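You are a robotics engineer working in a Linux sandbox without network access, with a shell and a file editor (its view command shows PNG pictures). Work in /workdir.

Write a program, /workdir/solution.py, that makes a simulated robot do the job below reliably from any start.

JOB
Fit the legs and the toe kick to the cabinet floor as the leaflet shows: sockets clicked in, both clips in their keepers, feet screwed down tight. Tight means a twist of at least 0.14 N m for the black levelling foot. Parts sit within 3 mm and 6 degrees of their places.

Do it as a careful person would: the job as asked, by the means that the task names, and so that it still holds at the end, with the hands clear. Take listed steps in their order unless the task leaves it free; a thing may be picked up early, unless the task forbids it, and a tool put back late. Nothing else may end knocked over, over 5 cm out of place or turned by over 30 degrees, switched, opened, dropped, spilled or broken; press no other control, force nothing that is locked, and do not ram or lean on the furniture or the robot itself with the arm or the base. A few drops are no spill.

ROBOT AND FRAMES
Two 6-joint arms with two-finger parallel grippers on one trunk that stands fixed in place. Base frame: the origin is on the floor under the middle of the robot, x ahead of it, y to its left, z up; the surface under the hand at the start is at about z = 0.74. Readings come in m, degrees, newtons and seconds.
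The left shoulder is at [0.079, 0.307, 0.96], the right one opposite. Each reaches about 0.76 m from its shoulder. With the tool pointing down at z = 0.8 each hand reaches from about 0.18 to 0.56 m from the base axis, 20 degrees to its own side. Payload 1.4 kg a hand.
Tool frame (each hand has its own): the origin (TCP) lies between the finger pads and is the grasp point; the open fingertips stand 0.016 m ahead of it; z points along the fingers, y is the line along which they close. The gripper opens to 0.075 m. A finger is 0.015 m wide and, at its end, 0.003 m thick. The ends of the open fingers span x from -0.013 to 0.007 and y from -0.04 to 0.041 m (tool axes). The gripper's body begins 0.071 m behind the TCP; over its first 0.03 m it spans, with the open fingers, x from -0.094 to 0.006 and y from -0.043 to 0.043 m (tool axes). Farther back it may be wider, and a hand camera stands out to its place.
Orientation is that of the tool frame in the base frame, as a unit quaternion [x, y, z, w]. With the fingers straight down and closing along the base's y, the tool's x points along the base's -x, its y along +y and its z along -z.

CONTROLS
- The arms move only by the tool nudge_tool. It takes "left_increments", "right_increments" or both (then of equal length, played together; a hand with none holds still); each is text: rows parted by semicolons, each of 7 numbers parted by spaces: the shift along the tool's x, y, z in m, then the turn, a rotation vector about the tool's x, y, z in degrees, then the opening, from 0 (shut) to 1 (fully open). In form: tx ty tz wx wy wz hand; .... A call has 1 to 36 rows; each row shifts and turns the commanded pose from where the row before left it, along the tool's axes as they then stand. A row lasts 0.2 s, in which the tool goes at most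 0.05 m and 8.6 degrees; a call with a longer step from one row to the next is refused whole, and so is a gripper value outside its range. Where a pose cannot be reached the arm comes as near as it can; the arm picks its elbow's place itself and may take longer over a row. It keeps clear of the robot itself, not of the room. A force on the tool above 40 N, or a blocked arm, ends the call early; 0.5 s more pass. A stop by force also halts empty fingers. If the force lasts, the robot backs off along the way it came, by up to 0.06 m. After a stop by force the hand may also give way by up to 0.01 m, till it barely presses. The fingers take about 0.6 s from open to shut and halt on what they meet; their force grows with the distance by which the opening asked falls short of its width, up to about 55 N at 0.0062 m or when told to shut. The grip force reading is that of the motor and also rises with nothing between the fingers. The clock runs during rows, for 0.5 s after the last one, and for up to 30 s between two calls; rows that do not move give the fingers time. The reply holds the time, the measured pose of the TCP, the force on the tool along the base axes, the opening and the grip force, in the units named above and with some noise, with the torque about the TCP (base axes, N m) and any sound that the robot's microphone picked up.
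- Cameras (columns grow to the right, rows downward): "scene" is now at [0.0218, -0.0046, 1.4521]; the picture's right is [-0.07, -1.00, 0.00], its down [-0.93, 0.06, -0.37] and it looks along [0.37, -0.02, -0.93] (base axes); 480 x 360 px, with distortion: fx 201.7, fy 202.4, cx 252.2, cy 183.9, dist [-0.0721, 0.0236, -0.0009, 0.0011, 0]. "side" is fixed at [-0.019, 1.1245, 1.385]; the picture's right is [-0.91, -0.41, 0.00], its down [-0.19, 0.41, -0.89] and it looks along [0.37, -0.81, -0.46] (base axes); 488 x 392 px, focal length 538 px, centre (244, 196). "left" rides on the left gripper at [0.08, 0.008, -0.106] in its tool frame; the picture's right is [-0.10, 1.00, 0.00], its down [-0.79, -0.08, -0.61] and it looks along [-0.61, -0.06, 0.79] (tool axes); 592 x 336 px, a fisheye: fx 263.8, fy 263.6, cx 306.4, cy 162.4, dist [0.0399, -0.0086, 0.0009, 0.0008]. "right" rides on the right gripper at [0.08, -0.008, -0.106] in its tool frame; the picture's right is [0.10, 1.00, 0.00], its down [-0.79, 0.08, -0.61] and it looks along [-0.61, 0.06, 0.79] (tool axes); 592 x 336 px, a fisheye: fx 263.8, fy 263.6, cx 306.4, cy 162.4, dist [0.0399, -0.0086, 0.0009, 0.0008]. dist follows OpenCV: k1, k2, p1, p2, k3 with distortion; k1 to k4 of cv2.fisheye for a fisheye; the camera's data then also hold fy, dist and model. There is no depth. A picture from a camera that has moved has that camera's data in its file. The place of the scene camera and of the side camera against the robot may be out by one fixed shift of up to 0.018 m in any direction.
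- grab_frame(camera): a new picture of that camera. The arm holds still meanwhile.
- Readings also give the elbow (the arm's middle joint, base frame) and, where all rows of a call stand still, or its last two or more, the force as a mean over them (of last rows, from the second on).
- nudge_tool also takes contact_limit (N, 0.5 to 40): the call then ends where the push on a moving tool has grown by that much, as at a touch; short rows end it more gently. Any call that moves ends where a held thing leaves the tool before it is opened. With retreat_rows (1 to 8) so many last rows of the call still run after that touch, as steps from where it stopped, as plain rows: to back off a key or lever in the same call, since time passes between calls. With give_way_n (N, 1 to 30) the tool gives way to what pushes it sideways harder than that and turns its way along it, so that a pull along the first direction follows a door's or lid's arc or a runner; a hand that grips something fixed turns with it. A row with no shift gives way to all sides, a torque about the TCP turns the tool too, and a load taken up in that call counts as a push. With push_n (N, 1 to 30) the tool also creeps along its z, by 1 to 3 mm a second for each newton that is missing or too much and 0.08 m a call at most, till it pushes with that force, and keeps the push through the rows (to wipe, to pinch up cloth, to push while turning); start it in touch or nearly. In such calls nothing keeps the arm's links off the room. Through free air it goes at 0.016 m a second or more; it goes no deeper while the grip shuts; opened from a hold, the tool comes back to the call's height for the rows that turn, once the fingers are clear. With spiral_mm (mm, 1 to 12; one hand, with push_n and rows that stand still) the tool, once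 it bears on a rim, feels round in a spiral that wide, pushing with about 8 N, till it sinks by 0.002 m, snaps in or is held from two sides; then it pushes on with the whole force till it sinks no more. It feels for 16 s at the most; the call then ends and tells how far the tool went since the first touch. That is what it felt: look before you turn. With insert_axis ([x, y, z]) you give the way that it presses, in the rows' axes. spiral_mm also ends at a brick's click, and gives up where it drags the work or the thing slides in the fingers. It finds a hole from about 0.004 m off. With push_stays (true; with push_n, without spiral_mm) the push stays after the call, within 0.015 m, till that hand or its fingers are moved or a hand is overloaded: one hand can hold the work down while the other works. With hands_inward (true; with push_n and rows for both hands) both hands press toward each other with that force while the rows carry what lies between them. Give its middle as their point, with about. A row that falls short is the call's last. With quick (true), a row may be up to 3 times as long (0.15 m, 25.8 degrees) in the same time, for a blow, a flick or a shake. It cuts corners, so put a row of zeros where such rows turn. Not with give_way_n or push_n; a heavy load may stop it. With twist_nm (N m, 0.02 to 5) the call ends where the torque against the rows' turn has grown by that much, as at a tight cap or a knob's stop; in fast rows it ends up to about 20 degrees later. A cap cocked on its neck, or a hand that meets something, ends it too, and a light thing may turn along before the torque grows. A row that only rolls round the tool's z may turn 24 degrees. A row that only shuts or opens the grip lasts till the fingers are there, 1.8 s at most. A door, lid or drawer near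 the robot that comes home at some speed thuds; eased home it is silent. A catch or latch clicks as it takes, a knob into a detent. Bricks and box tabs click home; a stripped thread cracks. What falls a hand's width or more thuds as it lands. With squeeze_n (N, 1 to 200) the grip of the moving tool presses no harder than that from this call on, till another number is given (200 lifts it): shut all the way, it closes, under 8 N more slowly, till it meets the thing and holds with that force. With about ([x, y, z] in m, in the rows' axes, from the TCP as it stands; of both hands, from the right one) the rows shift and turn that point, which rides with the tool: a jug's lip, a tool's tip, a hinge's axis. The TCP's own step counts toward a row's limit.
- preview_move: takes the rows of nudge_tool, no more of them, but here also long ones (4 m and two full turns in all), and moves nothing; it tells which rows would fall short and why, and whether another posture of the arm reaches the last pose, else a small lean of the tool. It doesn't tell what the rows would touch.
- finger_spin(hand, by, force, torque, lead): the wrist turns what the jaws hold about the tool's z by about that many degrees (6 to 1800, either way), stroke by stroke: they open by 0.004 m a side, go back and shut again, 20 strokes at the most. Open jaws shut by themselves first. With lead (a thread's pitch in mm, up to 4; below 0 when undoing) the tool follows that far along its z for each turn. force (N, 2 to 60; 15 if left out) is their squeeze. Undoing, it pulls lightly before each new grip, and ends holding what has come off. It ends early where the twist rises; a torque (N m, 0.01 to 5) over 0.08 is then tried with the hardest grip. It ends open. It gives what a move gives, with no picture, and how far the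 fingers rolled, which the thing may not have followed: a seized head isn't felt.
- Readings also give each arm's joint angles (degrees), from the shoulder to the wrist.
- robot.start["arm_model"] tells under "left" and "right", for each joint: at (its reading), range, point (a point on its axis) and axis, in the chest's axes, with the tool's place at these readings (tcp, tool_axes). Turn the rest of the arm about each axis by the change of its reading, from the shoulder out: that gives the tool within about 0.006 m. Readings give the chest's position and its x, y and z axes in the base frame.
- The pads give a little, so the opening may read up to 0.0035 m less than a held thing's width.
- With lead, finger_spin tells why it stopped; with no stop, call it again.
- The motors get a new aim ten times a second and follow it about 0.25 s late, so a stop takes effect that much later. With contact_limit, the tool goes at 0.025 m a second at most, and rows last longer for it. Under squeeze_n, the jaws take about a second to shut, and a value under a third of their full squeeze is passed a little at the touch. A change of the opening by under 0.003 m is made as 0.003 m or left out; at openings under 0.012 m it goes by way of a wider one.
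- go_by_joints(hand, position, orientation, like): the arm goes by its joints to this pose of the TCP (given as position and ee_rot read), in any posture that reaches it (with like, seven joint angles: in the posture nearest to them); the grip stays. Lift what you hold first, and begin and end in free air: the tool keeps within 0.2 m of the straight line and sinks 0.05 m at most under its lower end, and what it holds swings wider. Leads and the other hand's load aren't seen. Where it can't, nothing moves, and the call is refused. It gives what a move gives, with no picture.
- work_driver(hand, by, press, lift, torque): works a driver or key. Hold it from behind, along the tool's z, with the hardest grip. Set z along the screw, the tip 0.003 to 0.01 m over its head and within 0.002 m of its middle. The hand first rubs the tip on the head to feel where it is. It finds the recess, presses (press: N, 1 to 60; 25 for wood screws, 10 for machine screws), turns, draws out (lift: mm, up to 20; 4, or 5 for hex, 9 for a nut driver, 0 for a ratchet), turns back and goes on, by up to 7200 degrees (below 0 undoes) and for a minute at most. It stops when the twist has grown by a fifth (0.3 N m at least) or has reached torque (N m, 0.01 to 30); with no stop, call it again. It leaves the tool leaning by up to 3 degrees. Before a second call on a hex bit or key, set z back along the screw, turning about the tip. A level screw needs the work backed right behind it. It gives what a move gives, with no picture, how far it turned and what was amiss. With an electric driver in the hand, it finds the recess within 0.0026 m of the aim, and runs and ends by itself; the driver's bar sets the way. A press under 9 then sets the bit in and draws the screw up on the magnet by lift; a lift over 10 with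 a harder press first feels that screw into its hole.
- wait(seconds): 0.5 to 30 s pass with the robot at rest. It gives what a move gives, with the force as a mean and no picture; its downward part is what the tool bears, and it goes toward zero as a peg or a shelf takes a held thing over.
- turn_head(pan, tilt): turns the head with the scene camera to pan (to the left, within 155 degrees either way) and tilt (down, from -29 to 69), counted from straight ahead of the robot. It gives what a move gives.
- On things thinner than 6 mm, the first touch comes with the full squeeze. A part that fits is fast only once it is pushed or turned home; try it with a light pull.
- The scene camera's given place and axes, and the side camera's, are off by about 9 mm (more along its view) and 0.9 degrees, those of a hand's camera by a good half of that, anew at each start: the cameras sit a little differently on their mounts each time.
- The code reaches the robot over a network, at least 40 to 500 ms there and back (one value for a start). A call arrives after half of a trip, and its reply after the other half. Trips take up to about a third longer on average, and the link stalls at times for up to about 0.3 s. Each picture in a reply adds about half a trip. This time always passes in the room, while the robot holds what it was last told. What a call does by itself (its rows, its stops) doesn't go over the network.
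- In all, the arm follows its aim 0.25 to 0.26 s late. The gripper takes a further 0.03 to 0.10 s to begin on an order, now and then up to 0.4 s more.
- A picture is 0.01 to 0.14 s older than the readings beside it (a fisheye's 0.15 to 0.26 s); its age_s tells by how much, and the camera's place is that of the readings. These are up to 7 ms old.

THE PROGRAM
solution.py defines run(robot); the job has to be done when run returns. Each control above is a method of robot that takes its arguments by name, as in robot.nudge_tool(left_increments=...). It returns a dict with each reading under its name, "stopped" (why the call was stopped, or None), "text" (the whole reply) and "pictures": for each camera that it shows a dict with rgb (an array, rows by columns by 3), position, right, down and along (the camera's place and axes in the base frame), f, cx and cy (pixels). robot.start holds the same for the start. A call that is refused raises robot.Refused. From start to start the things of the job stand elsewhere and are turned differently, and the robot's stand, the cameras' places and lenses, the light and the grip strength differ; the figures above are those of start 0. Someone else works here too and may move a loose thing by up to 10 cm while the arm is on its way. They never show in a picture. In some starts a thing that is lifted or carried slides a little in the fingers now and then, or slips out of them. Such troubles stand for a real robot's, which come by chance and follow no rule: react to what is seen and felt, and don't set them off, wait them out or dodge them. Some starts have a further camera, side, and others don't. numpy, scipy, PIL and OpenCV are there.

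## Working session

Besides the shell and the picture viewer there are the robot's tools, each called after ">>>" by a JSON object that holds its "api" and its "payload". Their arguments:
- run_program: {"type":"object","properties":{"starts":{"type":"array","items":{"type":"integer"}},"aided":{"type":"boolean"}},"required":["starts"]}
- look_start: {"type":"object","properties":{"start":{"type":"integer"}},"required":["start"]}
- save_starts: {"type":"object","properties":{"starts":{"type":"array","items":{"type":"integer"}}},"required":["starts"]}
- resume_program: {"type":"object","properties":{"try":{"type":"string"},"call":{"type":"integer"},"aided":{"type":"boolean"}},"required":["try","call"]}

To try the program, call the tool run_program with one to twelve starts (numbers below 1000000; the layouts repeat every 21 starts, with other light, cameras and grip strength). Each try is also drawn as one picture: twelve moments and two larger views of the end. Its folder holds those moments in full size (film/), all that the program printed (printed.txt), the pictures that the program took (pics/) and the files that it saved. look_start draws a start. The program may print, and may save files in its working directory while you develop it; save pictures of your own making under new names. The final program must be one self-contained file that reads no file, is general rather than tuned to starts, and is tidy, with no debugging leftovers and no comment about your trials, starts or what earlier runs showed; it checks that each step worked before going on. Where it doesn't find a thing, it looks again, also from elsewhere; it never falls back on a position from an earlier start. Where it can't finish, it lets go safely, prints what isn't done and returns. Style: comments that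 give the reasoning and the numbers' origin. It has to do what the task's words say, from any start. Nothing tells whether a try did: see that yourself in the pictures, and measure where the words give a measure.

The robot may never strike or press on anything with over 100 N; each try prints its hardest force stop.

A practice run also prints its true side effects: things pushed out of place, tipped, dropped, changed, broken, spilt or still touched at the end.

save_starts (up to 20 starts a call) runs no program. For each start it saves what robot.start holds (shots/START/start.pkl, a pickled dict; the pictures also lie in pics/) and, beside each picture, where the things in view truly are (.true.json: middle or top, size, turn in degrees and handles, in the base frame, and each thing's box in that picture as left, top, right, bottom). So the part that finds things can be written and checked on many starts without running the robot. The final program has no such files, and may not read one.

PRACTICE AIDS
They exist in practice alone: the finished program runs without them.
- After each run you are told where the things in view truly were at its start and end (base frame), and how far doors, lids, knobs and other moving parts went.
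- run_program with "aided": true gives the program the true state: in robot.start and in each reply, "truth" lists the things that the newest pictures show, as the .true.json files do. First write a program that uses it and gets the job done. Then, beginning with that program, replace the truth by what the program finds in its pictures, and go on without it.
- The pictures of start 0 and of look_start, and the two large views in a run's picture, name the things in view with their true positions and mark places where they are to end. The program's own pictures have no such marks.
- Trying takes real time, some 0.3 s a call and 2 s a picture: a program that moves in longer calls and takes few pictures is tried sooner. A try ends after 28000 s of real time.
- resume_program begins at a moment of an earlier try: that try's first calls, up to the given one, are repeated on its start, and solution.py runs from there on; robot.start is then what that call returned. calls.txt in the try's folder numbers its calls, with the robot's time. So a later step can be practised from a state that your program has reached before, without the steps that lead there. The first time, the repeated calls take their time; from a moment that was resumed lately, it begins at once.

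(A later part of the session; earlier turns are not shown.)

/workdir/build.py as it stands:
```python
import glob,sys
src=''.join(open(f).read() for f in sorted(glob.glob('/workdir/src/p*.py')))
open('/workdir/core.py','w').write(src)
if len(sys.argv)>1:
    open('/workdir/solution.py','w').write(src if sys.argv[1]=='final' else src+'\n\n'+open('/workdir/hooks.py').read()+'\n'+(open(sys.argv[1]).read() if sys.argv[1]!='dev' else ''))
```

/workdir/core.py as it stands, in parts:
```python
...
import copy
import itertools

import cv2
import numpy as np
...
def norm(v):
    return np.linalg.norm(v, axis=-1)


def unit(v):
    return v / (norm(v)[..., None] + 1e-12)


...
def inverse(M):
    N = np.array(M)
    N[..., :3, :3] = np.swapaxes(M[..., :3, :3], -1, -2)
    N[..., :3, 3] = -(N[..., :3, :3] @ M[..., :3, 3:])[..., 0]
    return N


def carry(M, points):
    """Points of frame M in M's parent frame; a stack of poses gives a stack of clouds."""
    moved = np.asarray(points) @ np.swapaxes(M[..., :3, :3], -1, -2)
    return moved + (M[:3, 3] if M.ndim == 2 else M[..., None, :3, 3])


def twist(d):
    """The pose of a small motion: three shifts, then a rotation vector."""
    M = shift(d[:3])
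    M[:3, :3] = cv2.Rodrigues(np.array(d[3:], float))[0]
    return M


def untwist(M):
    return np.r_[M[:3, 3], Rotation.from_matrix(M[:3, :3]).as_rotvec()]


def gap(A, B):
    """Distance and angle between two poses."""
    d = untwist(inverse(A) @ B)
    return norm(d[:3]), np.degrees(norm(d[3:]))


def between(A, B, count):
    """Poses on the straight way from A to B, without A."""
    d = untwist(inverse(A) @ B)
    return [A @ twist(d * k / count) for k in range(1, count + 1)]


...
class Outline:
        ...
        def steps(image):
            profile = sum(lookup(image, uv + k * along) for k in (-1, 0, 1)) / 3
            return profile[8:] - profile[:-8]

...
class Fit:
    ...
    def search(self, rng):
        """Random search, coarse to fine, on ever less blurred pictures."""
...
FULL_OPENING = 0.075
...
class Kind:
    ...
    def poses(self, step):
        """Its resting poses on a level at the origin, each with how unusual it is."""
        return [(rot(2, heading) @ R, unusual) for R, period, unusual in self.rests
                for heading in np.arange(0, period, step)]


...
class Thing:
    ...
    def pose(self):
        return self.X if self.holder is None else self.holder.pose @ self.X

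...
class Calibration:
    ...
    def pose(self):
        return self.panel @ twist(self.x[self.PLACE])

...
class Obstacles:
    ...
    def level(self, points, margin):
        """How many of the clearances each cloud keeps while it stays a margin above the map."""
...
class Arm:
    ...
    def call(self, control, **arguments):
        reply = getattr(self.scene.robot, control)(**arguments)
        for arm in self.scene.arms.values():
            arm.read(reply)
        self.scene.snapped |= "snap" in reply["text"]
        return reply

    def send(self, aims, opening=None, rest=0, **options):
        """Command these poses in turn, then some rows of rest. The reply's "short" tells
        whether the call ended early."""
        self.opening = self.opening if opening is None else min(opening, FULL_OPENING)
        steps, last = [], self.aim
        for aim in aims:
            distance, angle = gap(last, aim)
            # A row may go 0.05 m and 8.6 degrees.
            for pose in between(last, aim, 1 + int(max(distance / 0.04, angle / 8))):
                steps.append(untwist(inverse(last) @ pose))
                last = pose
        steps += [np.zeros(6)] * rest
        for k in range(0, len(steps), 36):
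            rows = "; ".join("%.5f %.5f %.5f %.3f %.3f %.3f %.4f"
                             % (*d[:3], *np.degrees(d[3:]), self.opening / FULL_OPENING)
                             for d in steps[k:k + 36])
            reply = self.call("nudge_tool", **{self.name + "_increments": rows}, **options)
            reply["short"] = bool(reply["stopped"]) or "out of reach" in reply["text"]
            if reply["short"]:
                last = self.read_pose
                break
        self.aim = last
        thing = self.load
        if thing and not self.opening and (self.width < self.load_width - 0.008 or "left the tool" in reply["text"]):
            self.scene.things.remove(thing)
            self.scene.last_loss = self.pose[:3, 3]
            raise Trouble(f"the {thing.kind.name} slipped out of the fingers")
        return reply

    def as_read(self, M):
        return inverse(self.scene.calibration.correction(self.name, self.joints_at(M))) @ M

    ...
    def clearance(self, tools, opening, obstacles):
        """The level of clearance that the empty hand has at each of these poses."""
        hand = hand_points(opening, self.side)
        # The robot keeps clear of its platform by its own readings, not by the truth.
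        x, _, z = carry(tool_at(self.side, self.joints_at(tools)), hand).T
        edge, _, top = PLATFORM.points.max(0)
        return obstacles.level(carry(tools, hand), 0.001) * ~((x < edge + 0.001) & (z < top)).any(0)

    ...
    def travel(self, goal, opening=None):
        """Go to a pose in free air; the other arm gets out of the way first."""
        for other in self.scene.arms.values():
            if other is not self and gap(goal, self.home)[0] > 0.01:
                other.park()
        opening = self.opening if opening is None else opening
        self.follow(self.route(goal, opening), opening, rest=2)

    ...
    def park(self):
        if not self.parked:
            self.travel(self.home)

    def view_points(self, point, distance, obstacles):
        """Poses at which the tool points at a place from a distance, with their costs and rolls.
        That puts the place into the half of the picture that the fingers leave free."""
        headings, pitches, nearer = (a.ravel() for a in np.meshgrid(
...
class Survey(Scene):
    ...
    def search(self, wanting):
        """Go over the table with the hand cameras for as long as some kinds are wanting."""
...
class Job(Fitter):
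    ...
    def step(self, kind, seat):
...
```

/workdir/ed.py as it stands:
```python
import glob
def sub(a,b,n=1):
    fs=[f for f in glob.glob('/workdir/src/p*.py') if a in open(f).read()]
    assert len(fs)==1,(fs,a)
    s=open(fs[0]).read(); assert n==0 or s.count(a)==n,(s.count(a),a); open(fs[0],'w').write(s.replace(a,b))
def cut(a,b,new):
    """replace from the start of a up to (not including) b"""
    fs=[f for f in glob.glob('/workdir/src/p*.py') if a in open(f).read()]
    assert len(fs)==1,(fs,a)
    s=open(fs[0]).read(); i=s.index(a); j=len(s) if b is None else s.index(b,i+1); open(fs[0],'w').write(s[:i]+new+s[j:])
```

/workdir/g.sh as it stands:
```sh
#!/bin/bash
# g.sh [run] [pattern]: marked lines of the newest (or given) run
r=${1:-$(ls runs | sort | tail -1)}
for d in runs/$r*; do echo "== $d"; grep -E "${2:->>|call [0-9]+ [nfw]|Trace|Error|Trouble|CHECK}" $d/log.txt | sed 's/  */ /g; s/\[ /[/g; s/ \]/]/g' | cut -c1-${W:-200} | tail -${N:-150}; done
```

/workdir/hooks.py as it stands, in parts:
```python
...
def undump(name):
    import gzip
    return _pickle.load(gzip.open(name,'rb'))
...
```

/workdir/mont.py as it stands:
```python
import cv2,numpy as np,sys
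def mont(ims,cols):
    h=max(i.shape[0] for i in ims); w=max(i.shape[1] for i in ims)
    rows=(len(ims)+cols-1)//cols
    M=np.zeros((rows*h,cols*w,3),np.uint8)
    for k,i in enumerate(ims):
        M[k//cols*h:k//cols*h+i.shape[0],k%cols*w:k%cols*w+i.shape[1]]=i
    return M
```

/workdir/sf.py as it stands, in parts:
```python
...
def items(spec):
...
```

```bash
cd /workdir && W=330 ./g.sh "" ">>|Trace|Error|plan|call"
```

```text
== runs/053_start140
 1 >> [0, 0, 0.02, 0, 0, 0] 3 [749.7 362.1 872.6] [8. 63.9 51.2 15. 3.2 93.5] None
 1 call 50 nudge_tool {} left hand out of reach, approached as far as the arm can: row 1 (row 1: the arm is stretched; short by 0.014 m and 0.0 degrees)
 1 >> [0.04, 0, 0, 0, 0, 0] 4 [782.7 364.2 891.4] [7.8 77.7 21.7 27.6 3.3 93.6] None
 2 >> [0, 0, 0, 0, 0, 0] 1 [776.9 363.3 881.2] [7.8 78. 21.6 29.8 3.3 93.6] None
 2 >> [-0.03, 0, 0, 0, 0, 0] 3 [686.2 361.3 872.6] [8.8 47.8 81.1 2.2 3.1 93.5] None
 4 >> [0, 0, 0, 0, 0, 8] 8 [688.5 361.4 881.9] [6.5 50.6 67.7 11. 4.3 31.2] None
 4 >> [0, 0, 0, 0, 0, 0] 1 [688.4 361.4 881.8] [6.5 50.7 67.6 11. 4.3 31.1] None
 5 >> [0, 0, 0, 0, 0, -8] 4 [683.5 362.2 871.1] [8.3 49.3 74.2 7.6 3.4 61.1] None
 5 call 56 nudge_tool {} left hand out of reach, approached as far as the arm can: row 9 (row 9: joint 4 at its end (1 is at the shoulder); short by 0.001 m and 7.0 degrees)
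 5 >> [0, 0, 0, 8, 0, 0] 20 [689.9 364.6 876.7] [17.2 79.1 75.5 -86.4 -31.9 77.3] None
 6 >> [0, 0, 0, 0, 0, 0] 1 [688.9 364. 878.3] [17.2 79.2 75.3 -86.9 -32.3 77.6] None
 7 >> [0, 0, 0, -8, 0, 0] 4 [687.1 362.2 878.3] [13.8 53.9 95. -48.5 -18.2 63.3] None
```

```bash
cd /workdir && cat > ed24.py <<'EOF'
from ed import *
sub('import itertools\n','import itertools\nimport re\n')
cut('''        steps, last = [], self.aim''','''        thing = self.load
        if thing and not self.opening''','''        poses = [self.aim]
        for aim in aims:
            distance, angle = gap(poses[-1], aim)
            # A row may go 0.05 m and 8.6 degrees.
            poses += between(poses[-1], aim, 1 + int(max(distance / 0.04, angle / 8)))
        poses += poses[-1:] * rest
        steps, self.aim = [untwist(inverse(A) @ B) for A, B in zip(poses, poses[1:])], poses[-1]
        for k in range(0, len(steps), 36):
            rows = "; ".join("%.5f %.5f %.5f %.3f %.3f %.3f %.4f"
                             % (*d[:3], *np.degrees(d[3:]), self.opening / FULL_OPENING)
                             for d in steps[k:k + 36])
            reply = self.call("nudge_tool", **{self.name + "_increments": rows}, **options)
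            reply["short"] = bool(reply["stopped"]) or "out of reach" in reply["text"]
            if reply["short"]:
                self.aim = self.aim_after(reply, poses[k:])
                break
''')
sub('''    def as_read(self, M):''','''    def aim_after(self, reply, poses):
        """Where a call that ended early has left the command. A stop sets it to the measured pose.
        A row that falls short leaves it at the nearest pose within reach, which is not the
        measured one while the hand presses on something."""
        short = re.search(r"row (\\d+):.*?short by ([\\d.]+) m and ([\\d.]+) degrees", reply["text"])
        if reply["stopped"] or not short:
            return self.read_pose
        asked = poses[int(short[1])]
        d = untwist(inverse(asked) @ self.read_pose).reshape(2, 3)
        most = np.minimum(norm(d), [float(short[2]), np.radians(float(short[3]))])
        return asked @ twist((unit(d) * most[:, None]).ravel())

    def as_read(self, M):''')
sub('''            self.travel(self.home)
''','''            self.travel(self.home)
            # Here the arm rests within 5 mm of its command; more means that the aim is out of step.
            if gap(self.aim, self.read_pose)[0] > 0.007 or gap(self.aim, self.read_pose)[1] > 3:
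                self.aim = self.read_pose
''')
sub('''        return obstacles.level(carry(tools, hand), 0.001) * ~((x < edge + 0.001) & (z < top)).any(0)''',
'''        # The housing stands far out from the tool's line, where an error of the wrist counts most.
        margins = 0.001 + 0.008 * (hand[:, 0] < -0.08)
        return obstacles.level(carry(tools, hand), margins) * ~((x < edge + 0.001) & (z < top)).any(0)''')
EOF
python3 ed24.py && python3 build.py && cat > t69.py <<'EOF'
from rv import *
import rv; rv.log=lambda *a:None
R=[]
for dd in sorted(glob.glob('/workdir/runs/048*')):
    for n in (1,):
        for a,d in undump(dd+'/v%03d.gz'%n)['state']['arms'].items(): R.append(gap(d['aim'],d['read_pose']))
print(np.round(np.array(R).T*[[1000],[1]],1))
EOF
python3 t69.py; ls -d runs/0[3-4]*_start*/survey.gz | sed 's/runs.//; s/.survey.gz//' | awk -F'_start' '{print $2%21, $0}' | sort -n | awk '{a[$1]=$2} END{for(k in a) printf "%s:%s ", k,a[k]}'
```

```text
[[2.2 0.9 1.5 1.2 2.9 1.8 3.2 2.7 0.7 1.3 2.1 1.9 1.2 1.9 1.8 1.9]
 [0.6 0.5 0.8 0.8 0.6 0.5 1.  0.7 0.9 0.7 0.5 0.6 0.6 0.9 0.7 0.8]]
0:047_start105 1:047_start106 2:047_start107 3:047_start108 4:047_start109 5:047_start110 6:047_start111 7:048_start112 8:048_start113 9:048_start114 10:048_start115 11:048_start116 12:048_start117 13:041_start55 14:048_start140 15:039_start36 16:039_start37 17:038_start17 18:039_start39 19:039_start40 20:048_start125 
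```

```bash
cd /workdir && (timeout 500 python3 tp.py 047_start105 047_start107 047_start110 048_start112 048_start117 041_start55 048_start140 > tmp/tp1.txt 2>&1 &  timeout 500 python3 tp.py 039_start36 039_start37 038_start17 039_start39 039_start40 048_start125 048_start116 048_start113 > tmp/tp2.txt 2>&1; wait); cat tmp/tp1.txt tmp/tp2.txt | sed 's/  */ /g' | cut -c1-250
```

```text
===== 047_start105 [510.6 -72.6] -94.70121486421293
aside foot [692. 58. 756.] left c8.9 w0 lean52 room9 roll-9 -> lean52 room30 roll9 [600. 160.] y0 0.1s
socket [60 5] r c11.6 w0 lean8 room22 roll3 -> lean8 room16 roll-28 at [46 -8] | l c6.7 w0 lean30 room13 roll40 -> lean30 room6 roll16 0.4s
socket [ 46 -20] DRAG [ 783. -346. 755.] c35.5 w0 lean56 room4 roll97 [-108.3 72. 0. ] | r c11.4 w0 lean45 room13 roll-21 -> lean45 room27 roll65 at [46 -8] | r c1.2 w0 lean8 room16 roll-28 -> lean7 room24 roll-19 0.5s
clip [48 6] l c11.5 w0 lean30 room14 roll-42 -> lean30 room21 roll68 at [34 10] | l c3.7 w0 lean15 room14 roll-104 -> lean15 room19 roll22 1.6s
clip [ 46 -20] r c12.6 w0 lean38 room6 roll4 -> lean38 room27 roll91 at [ 40 -44] | r c2.3 w0 lean8 room29 roll-68 -> lean7 room24 roll-19 0.8s
foot [ 58 -21] l c11.4 w0 lean22 room10 roll-3 -> lean22 room26 roll14 at [34 0] | r c5.1 w0 lean22 room27 roll-17 -> lean22 room10 roll-1 0.3s
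foot [ 46 -20] l c6.9 w0 lean8 room19 roll80 -> lean8 room26 roll-83 at [34 0] | r c1.8 w0 lean8 room17 roll101 -> lean7 room21 roll-5 0.2s
===== 047_start107 [414. 96.5] 89.99318830050292
socket [33 23] r c6.1 w0 lean8 room12 roll-2 -> lean8 room16 roll-86 at [38 8] | l c0.8 w0 lean0 room25 roll-10 -> lean0 room22 roll12 0.4s
leg [33 -3] l c10.5 w0 lean45 room15 roll-8 -> lean45 room22 roll-58 at [38 6] | l c1.2 w0 lean8 room27 roll-9 -> lean7 room22 roll4 0.3s
===== 047_start110 [513.4 36.4] -90.54027557076711
socket [59 17] r c8.6 w0 lean15 room13 roll-9 -> lean15 room17 roll34 at [34 10] | l c3.0 w0 lean22 room20 roll-55 -> lean22 room15 roll14 1.0s
socket [59 -9] r c14.9 w0 lean44 room6 roll-4 -> lean45 room29 roll61 at [ 50 -42] | r c4.4 w0 lean30 room30 roll-32 -> lean30 room12 roll-22 0.7s
socket [47 17] r c12.3 w0 lean53 room12 roll15 -> lean52 room27 roll4 at [48 2] | l c1.4 w0 lean0 room14 roll-96 -> lean0 room20 roll16 0.4s
socket [47 -9] DRAG [ 790. -237. 756.] c33.2 w0 lean59 room5 roll96 [-114.8 -80.1 0. ] | r c10.5 w0 lean37 room7 roll15 -> lean38 room27 roll-29 at [ 50 -44] | r c1.5 w0 lean8 room17 roll58 -> lean7 room17 roll-28 0.5s
clip [47 17] r c8.4 w0 lean0 room25 roll-49 -> lean0 room28 roll80 at [32 0] | l c3.0 w0 lean0 room24 roll-94 -> lean0 room21 roll44 0.8s
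clip [47 -9] l c10.4 w0 lean30 room11 roll53 -> lean30 room29 roll-16 at [ 32 -10] | r c3.0 w0 lean8 room23 roll94 -> lean7 room16 roll-28 0.7s
foot [59 -9] l c11.5 w0 lean0 room21 roll-4 -> lean0 room18 roll-41 at [30 18] | r c6.8 w0 lean30 room22 roll-4 -> lean30 room9 roll-8 0.2s
===== 048_start112 [464.8 -82.2] -89.42868645301822
socket [54 5] r c8.3 w0 lean1 room15 roll-22 -> lean0 room17 roll-29 at [42 -6] | l c3.4 w0 lean22 room17 roll43 -> lean22 room11 roll26 0.4s
clip [ 42 -21] r c11.2 w0 lean38 room13 roll-9 -> lean38 room23 roll49 at [52 -6] | r c3.0 w0 lean0 room7 roll-111 -> lean0 room26 roll-10 0.9s
foot [ 55 -21] l c9.7 w0 lean13 room18 roll86 -> lean30 room26 roll42 at [30 20] | r c3.4 w0 lean22 room12 roll-2 -> lean22 room20 roll22 0.3s
foot [ 42 -21] l c9.8 w0 lean38 room15 roll5 -> lean38 room16 roll4 at [30 0] | r c1.6 w0 lean0 room23 roll95 -> lean0 room24 roll-10 0.3s
===== 048_start117 [451.4 -64. ] 89.2099438499543
socket [ 37 -19] r c8.3 w0 lean30 room9 roll45 -> lean30 room25 roll-39 at [38 -4] | r c0.8 w0 lean0 room23 roll-34 -> lean0 room27 roll-16 0.4s
clip [ 49 -19] r c7.3 w0 lean0 room25 roll19 -> lean0 room25 roll-75 at [40 -4] | r c2.7 w0 lean8 room21 roll97 -> lean8 room21 roll-12 0.8s
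===== 041_start55 [516.3 38.1] -91.5984283196915
socket [60 17] r c8.1 w0 lean0 room21 roll62 -> lean0 room22 roll-61 at [ 34 -16] | l c3.4 w0 lean22 room16 roll14 -> lean22 room13 roll13 0.3s
socket [47 17] r c11.4 w0 lean45 room11 roll10 -> lean45 room25 roll59 at [48 0] | l c2.0 w0 lean15 room12 roll-53 -> lean15 room28 roll16 0.6s
socket [47 -9] r c14.0 w0 lean52 room4 roll-2 -> lean52 room27 roll91 at [ 42 -48] | r c1.1 w0 lean8 room29 roll-13 -> lean7 room20 roll-24 0.3s
leg [47 -9] l c11.6 w0 lean45 room9 roll3 -> lean45 room29 roll37 at [ 36 -10] | r c1.3 w0 lean8 room28 roll14 -> lean7 room18 roll-24 0.2s
foot [59 -9] l c9.8 w0 lean8 room22 roll-24 -> lean8 room17 roll26 at [30 18] | r c5.0 w0 lean30 room23 roll0 -> lean30 room12 roll25 0.3s
===== 048_start140 [526.5 101.3] 85.13364491483694
aside DRAG clip [806. 367. 750.] 35.99312829028602 lean50 room3 roll94 [-61.5 51.1 0. ]
aside DRAG clip [744. 418. 750.] 36.48252433656907 lean38 room10 roll94 [-73.7 51.6 0. ]
socket [58 23] r c9.5 w0 lean23 room21 roll10 -> lean22 room8 roll-47 at [46 8] | l c2.3 w0 lean15 room24 roll29 -> lean15 room11 roll3 0.4s
socket [46 24] r c7.9 w0 lean23 room20 roll-36 -> lean22 room9 roll-4 at [46 10] | l c1.0 w0 lean8 room21 roll-17 -> lean8 room28 roll4 0.4s
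socket [44 -2] DRAG [ 782. -168. 756.] c35.7 w0 lean53 room4 roll95 [-68.9 -12.6 0. ] | r c12.2 w0 lean45 room6 roll-14 -> lean45 room20 roll66 at [ 40 -40] | r c1.3 w0 lean8 room27 roll-31 -> lean8 room17 roll-44 0.5s
aside: WAY [-82. 0. 0.]
aside toe kick [320. 112. 783.] left c2.3 w0 lean0 room25 roll-42 -> lean0 room13 roll-95 [280. 360.] y-90 1.2s
clip [50 23] r c11.4 w0 lean38 room9 roll1 -> lean38 room29 roll-38 at [38 8] | l c2.5 w0 lean8 room30 roll77 -> lean8 room21 roll5 0.7s
clip [48 -3] l c12.2 w0 lean38 room10 roll-14 -> lean38 room25 roll-9 at [ 30 -20] | r c4.0 w0 lean15 room15 roll-103 -> lean15 room17 roll-26 0.7s
===== 039_start36 [456.4 17.4] -94.23369676809318
socket [55 14] r c10.5 w0 lean37 room8 roll-30 -> lean38 room27 roll52 at [42 0] | l c2.0 w0 lean15 room22 roll-51 -> lean15 room16 roll12 0.5s
socket [42 15] r c6.0 w0 lean1 room17 roll13 -> lean0 room16 roll91 at [42 0] | l c1.0 w0 lean8 room17 roll-6 -> lean7 room30 roll16 0.5s
socket [ 40 -11] l c11.3 w0 lean45 room6 roll12 -> lean45 room28 roll-52 at [42 0] | r c1.3 w0 lean8 room14 roll49 -> lean7 room27 roll-31 0.5s
foot [ 53 -12] l c11.0 w0 lean30 room13 roll-21 -> lean30 room21 roll5 at [ 28 -20] | r c3.8 w0 lean22 room11 roll38 -> lean22 room16 roll19 0.3s
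===== 039_start37 [461.9 -68.6] -85.32944457223236
socket [41 6] DRAG [ 744. -425. 757.] c31.3 w0 lean44 room7 roll109 [-109.6 -8.9 0. ] | r c8.9 w0 lean31 room8 roll-24 -> lean30 room13 roll36 at [38 16] | l c1.0 w0 lean0 room28 roll-60 -> lean0 room20 roll37 0.6s
clip [41 6] l c10.3 w0 lean30 room7 roll-15 -> lean30 room25 roll-13 at [48 18] | l c2.6 w0 lean8 room22 roll-27 -> lean7 room24 roll38 0.9s
foot [ 55 -19] l c8.7 w0 lean8 room13 roll-105 -> lean8 room23 roll18 at [30 20] | r c3.6 w0 lean22 room11 roll-3 -> lean22 room17 roll23 0.3s
foot [ 43 -20] l c9.2 w0 lean30 room9 roll-6 -> lean30 room19 roll-21 at [28 0] | r c1.8 w0 lean8 room22 roll96 -> lean7 room26 roll20 0.3s
===== 038_start17 [410.7 89.9] -90.00156931299438
socket [49 22] r c7.4 w0 lean7 room12 roll-32 -> lean38 room30 roll46 at [38 6] | l c0.9 w0 lean0 room28 roll-48 -> lean0 room21 roll8 0.5s
socket [37 22] r c7.6 w0 lean29 room14 roll-24 -> lean30 room25 roll-45 at [38 6] | l c0.8 w0 lean0 room27 roll34 -> lean0 room23 roll12 0.4s
clip [37 -4] r c11.2 w0 lean38 room10 roll31 -> lean38 room23 roll48 at [ 48 -28] | r c2.3 w0 lean0 room27 roll86 -> lean0 room24 roll-32 0.9s
foot [37 -4] l c11.5 w0 lean45 room11 roll-51 -> lean45 room21 roll-4 at [ 28 -28] | r c1.4 w0 lean0 room15 roll-0 -> lean0 room21 roll-32 0.2s
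===== 039_start39 [409. 40.] -90.08605068455721
socket [49 17] r c6.2 w0 lean1 room11 roll71 -> lean0 room30 roll-63 at [24 4] | l c1.2 w0 lean8 room22 roll57 -> lean7 room20 roll21 0.5s
leg [36 -9] l c9.6 w0 lean38 room9 roll7 -> lean38 room23 roll18 at [38 0] | r c1.0 w0 lean8 room24 roll-3 -> lean7 room28 roll5 0.3s
toe kick [31 4] r c9.6 w4 lean8 room25 roll-58 -> lean8 room23 roll-16 at [ 38 -40] | r c0.9 w0 lean0 room25 roll41 -> lean0 room22 roll27 1.5s
clip [36 -9] r c12.9 w0 lean38 room6 roll18 -> lean38 room15 roll-94 at [48 0] | r c2.6 w0 lean8 room11 roll-39 -> lean7 room26 roll-38 0.8s
===== 039_start40 [413.6 -46.5] -89.79489244144047
clip [ 37 -18] r c7.3 w0 lean8 room15 roll7 -> lean8 room22 roll-74 at [46 -6] | r c2.2 w0 lean0 room20 roll98 -> lean0 room26 roll-19 0.8s
clip [37 8] l c10.5 w0 lean22 room3 roll115 -> lean22 room27 roll62 at [38 20] | l c2.1 w0 lean0 room24 roll59 -> lean0 room28 roll35 0.8s
foot [ 49 -18] l c6.3 w0 lean8 room21 roll-3 -> lean8 room21 roll32 at [38 -2] | r c1.5 w0 lean0 room21 roll-11 -> lean0 room18 roll-56 0.3s
===== 048_start125 [536.6 -28.6] 91.47805229083892
socket [58 10] r c9.4 w0 lean23 room14 roll48 -> lean22 room23 roll-37 at [46 -2] | l c3.3 w0 lean22 room19 roll39 -> lean22 room11 roll23 0.4s
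socket [45 10] r c6.2 w0 lean1 room16 roll47 -> lean0 room30 roll-33 at [ 36 -10] | l c1.6 w0 lean8 room11 roll52 -> lean7 room22 roll28 0.4s
aside: WAY [-112. 0. 0.]
aside toe kick [299. 61. 783.] left c0.9 w0 lean0 room27 roll-37 -> lean0 room28 roll-29 [240. 20.] y-90 1.3s
aside leg [ 278. -202. 781.] right c1.0 w0 lean8 room20 roll-29 -> lean8 room18 roll-30 [ 260. -220.] y0 0.2s
aside leg [376. 68. 780.] left c1.2 w0 lean0 room24 roll-1 -> lean0 room27 roll4 [360. 200.] y45 0.2s
foot [ 47 -16] l c7.3 w0 lean24 room24 roll15 -> lean22 room29 roll-1 at [38 0] | r c1.6 w0 lean8 room22 roll-1 -> lean7 room20 roll24 0.3s
===== 048_start116 [417.9 20.5] -90.84030981321906
socket [50 15] r c5.9 w0 lean1 room29 roll56 -> lean0 room19 roll41 at [38 0] | l c1.2 w0 lean8 room23 roll-43 -> lean7 room19 roll18 0.5s
leg [ 37 -11] l c9.0 w0 lean38 room13 roll-6 -> lean38 room23 roll29 at [38 0] | r c1.1 w0 lean8 room21 roll-0 -> lean7 room29 roll10 0.2s
toe kick [32 2] l c6.1 w0 lean8 room30 roll-23 -> lean8 room11 roll103 at [24 14] | l c1.0 w0 lean0 room16 roll-53 -> lean0 room27 roll-38 1.4s
clip [ 37 -11] r c12.0 w0 lean38 room15 roll36 -> lean38 room22 roll21 at [24 10] | r c3.2 w0 lean0 room18 roll20 -> lean0 room28 roll-73 0.8s
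foot [ 50 -11] l c7.7 w0 lean15 room13 roll6 -> lean15 room27 roll44 at [38 0] | r c2.2 w0 lean0 room19 roll-42 -> lean0 room14 roll104 0.3s
===== 048_start113 [402.7 44.7] -87.34106581244657
socket [48 18] r c6.0 w0 lean1 room22 roll-66 -> lean0 room22 roll-84 at [38 2] | l c1.1 w0 lean8 room23 roll-3 -> lean7 room22 roll19 0.4s
socket [35 17] r c6.2 w0 lean0 room10 roll-46 -> lean0 room17 roll42 at [38 2] | l c0.9 w0 lean0 room20 roll-44 -> lean0 room27 roll24 0.4s
toe kick [30 4] r c6.6 w0 lean0 room29 roll24 -> lean0 room13 roll52 at [ 24 -20] | r c1.6 w0 lean0 room9 roll-107 -> lean0 room21 roll35 1.5s
clip [35 17] r c10.4 w0 lean30 room8 roll-34 -> lean30 room21 roll33 at [46 6] | l c2.5 w0 lean8 room17 roll75 -> lean7 room24 roll26 0.8s
```

```bash
cd /workdir && ls && wc -l src/* && cp -r src src_053 && python3 build.py dev && wc -l solution.py && python3 lint.py 130 | head -20
```

```text
__pycache__
b1.py
b2.py
b3.py
b4.py
b5.py
build.py
c1.py
c2.py
c3.py
cam.py
core.py
d1.py
d2.py
dev.py
e1.py
e2.py
e3.py
e4.py
e5.py
e6.py
e7.py
e8.py
e9.py
ed.py
ed1.py
ed10.py
ed11.py
ed12.py
ed13.py
ed14.py
ed15.py
ed16.py
ed17.py
ed18.py
ed19.py
ed2.py
ed20.py
ed21.py
ed22.py
ed23.py
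ed24.py
ed3.py
ed4.py
ed5.py
ed6.py
ed7.py
ed8.py
ed9.py
fs.py
g.sh
hooks.py
kin.py
lg.sh
lint.py
mont.py
mv.py
pics
rect.py
rs.py
rs2.py
runs
rv.py
sf.py
shapefit.py
shapes.py
sheet.py
shots
solution.py
src
src_031
src_038
src_040
src_047
src_048b
src_v1
st.py
start0
survey.gz
t1.py
t10.py
t11.py
t12.py
t13.py
t14.py
t2.py
t20.py
t21.py
t22.py
t23.py
t24.py
t25.py
t3.py
t30.py
t31.py
t32.py
t33.py
t34.py
t35.py
t36.py
t37.py
t38.py
t39.py
t4.py
t40.py
t41.py
t42.py
t43.py
t44.py
t45.py
t46.py
t47.py
t48.py
t49.py
t5.py
t50.py
t51.py
t52.py
t53.py
t54.py
t55.py
t56.py
t57.py
t58.py
t6.py
t60.py
t61.py
t62.py
t63.py
t64.py
t65.py
t66.py
t67.py
t68.py
t69.py
t7.py
t8.py
t9.py
tmp
tp.py
u1.py
u2.py
u3.py
u4.py
up.py
ut.py
vis.py
z.py
zc.py
   195 src/p1_geometry.py
   194 src/p2_shapes.py
   336 src/p3_vision.py
   152 src/p4_kinds.py
   549 src/p5_world.py
   248 src/p6_arm.py
   108 src/p7_survey.py
   279 src/p8_plan.py
   692 src/p9_job.py
  2753 total
2932 solution.py
unbound []
unused []
no such attr []
long [] lines 2753
```

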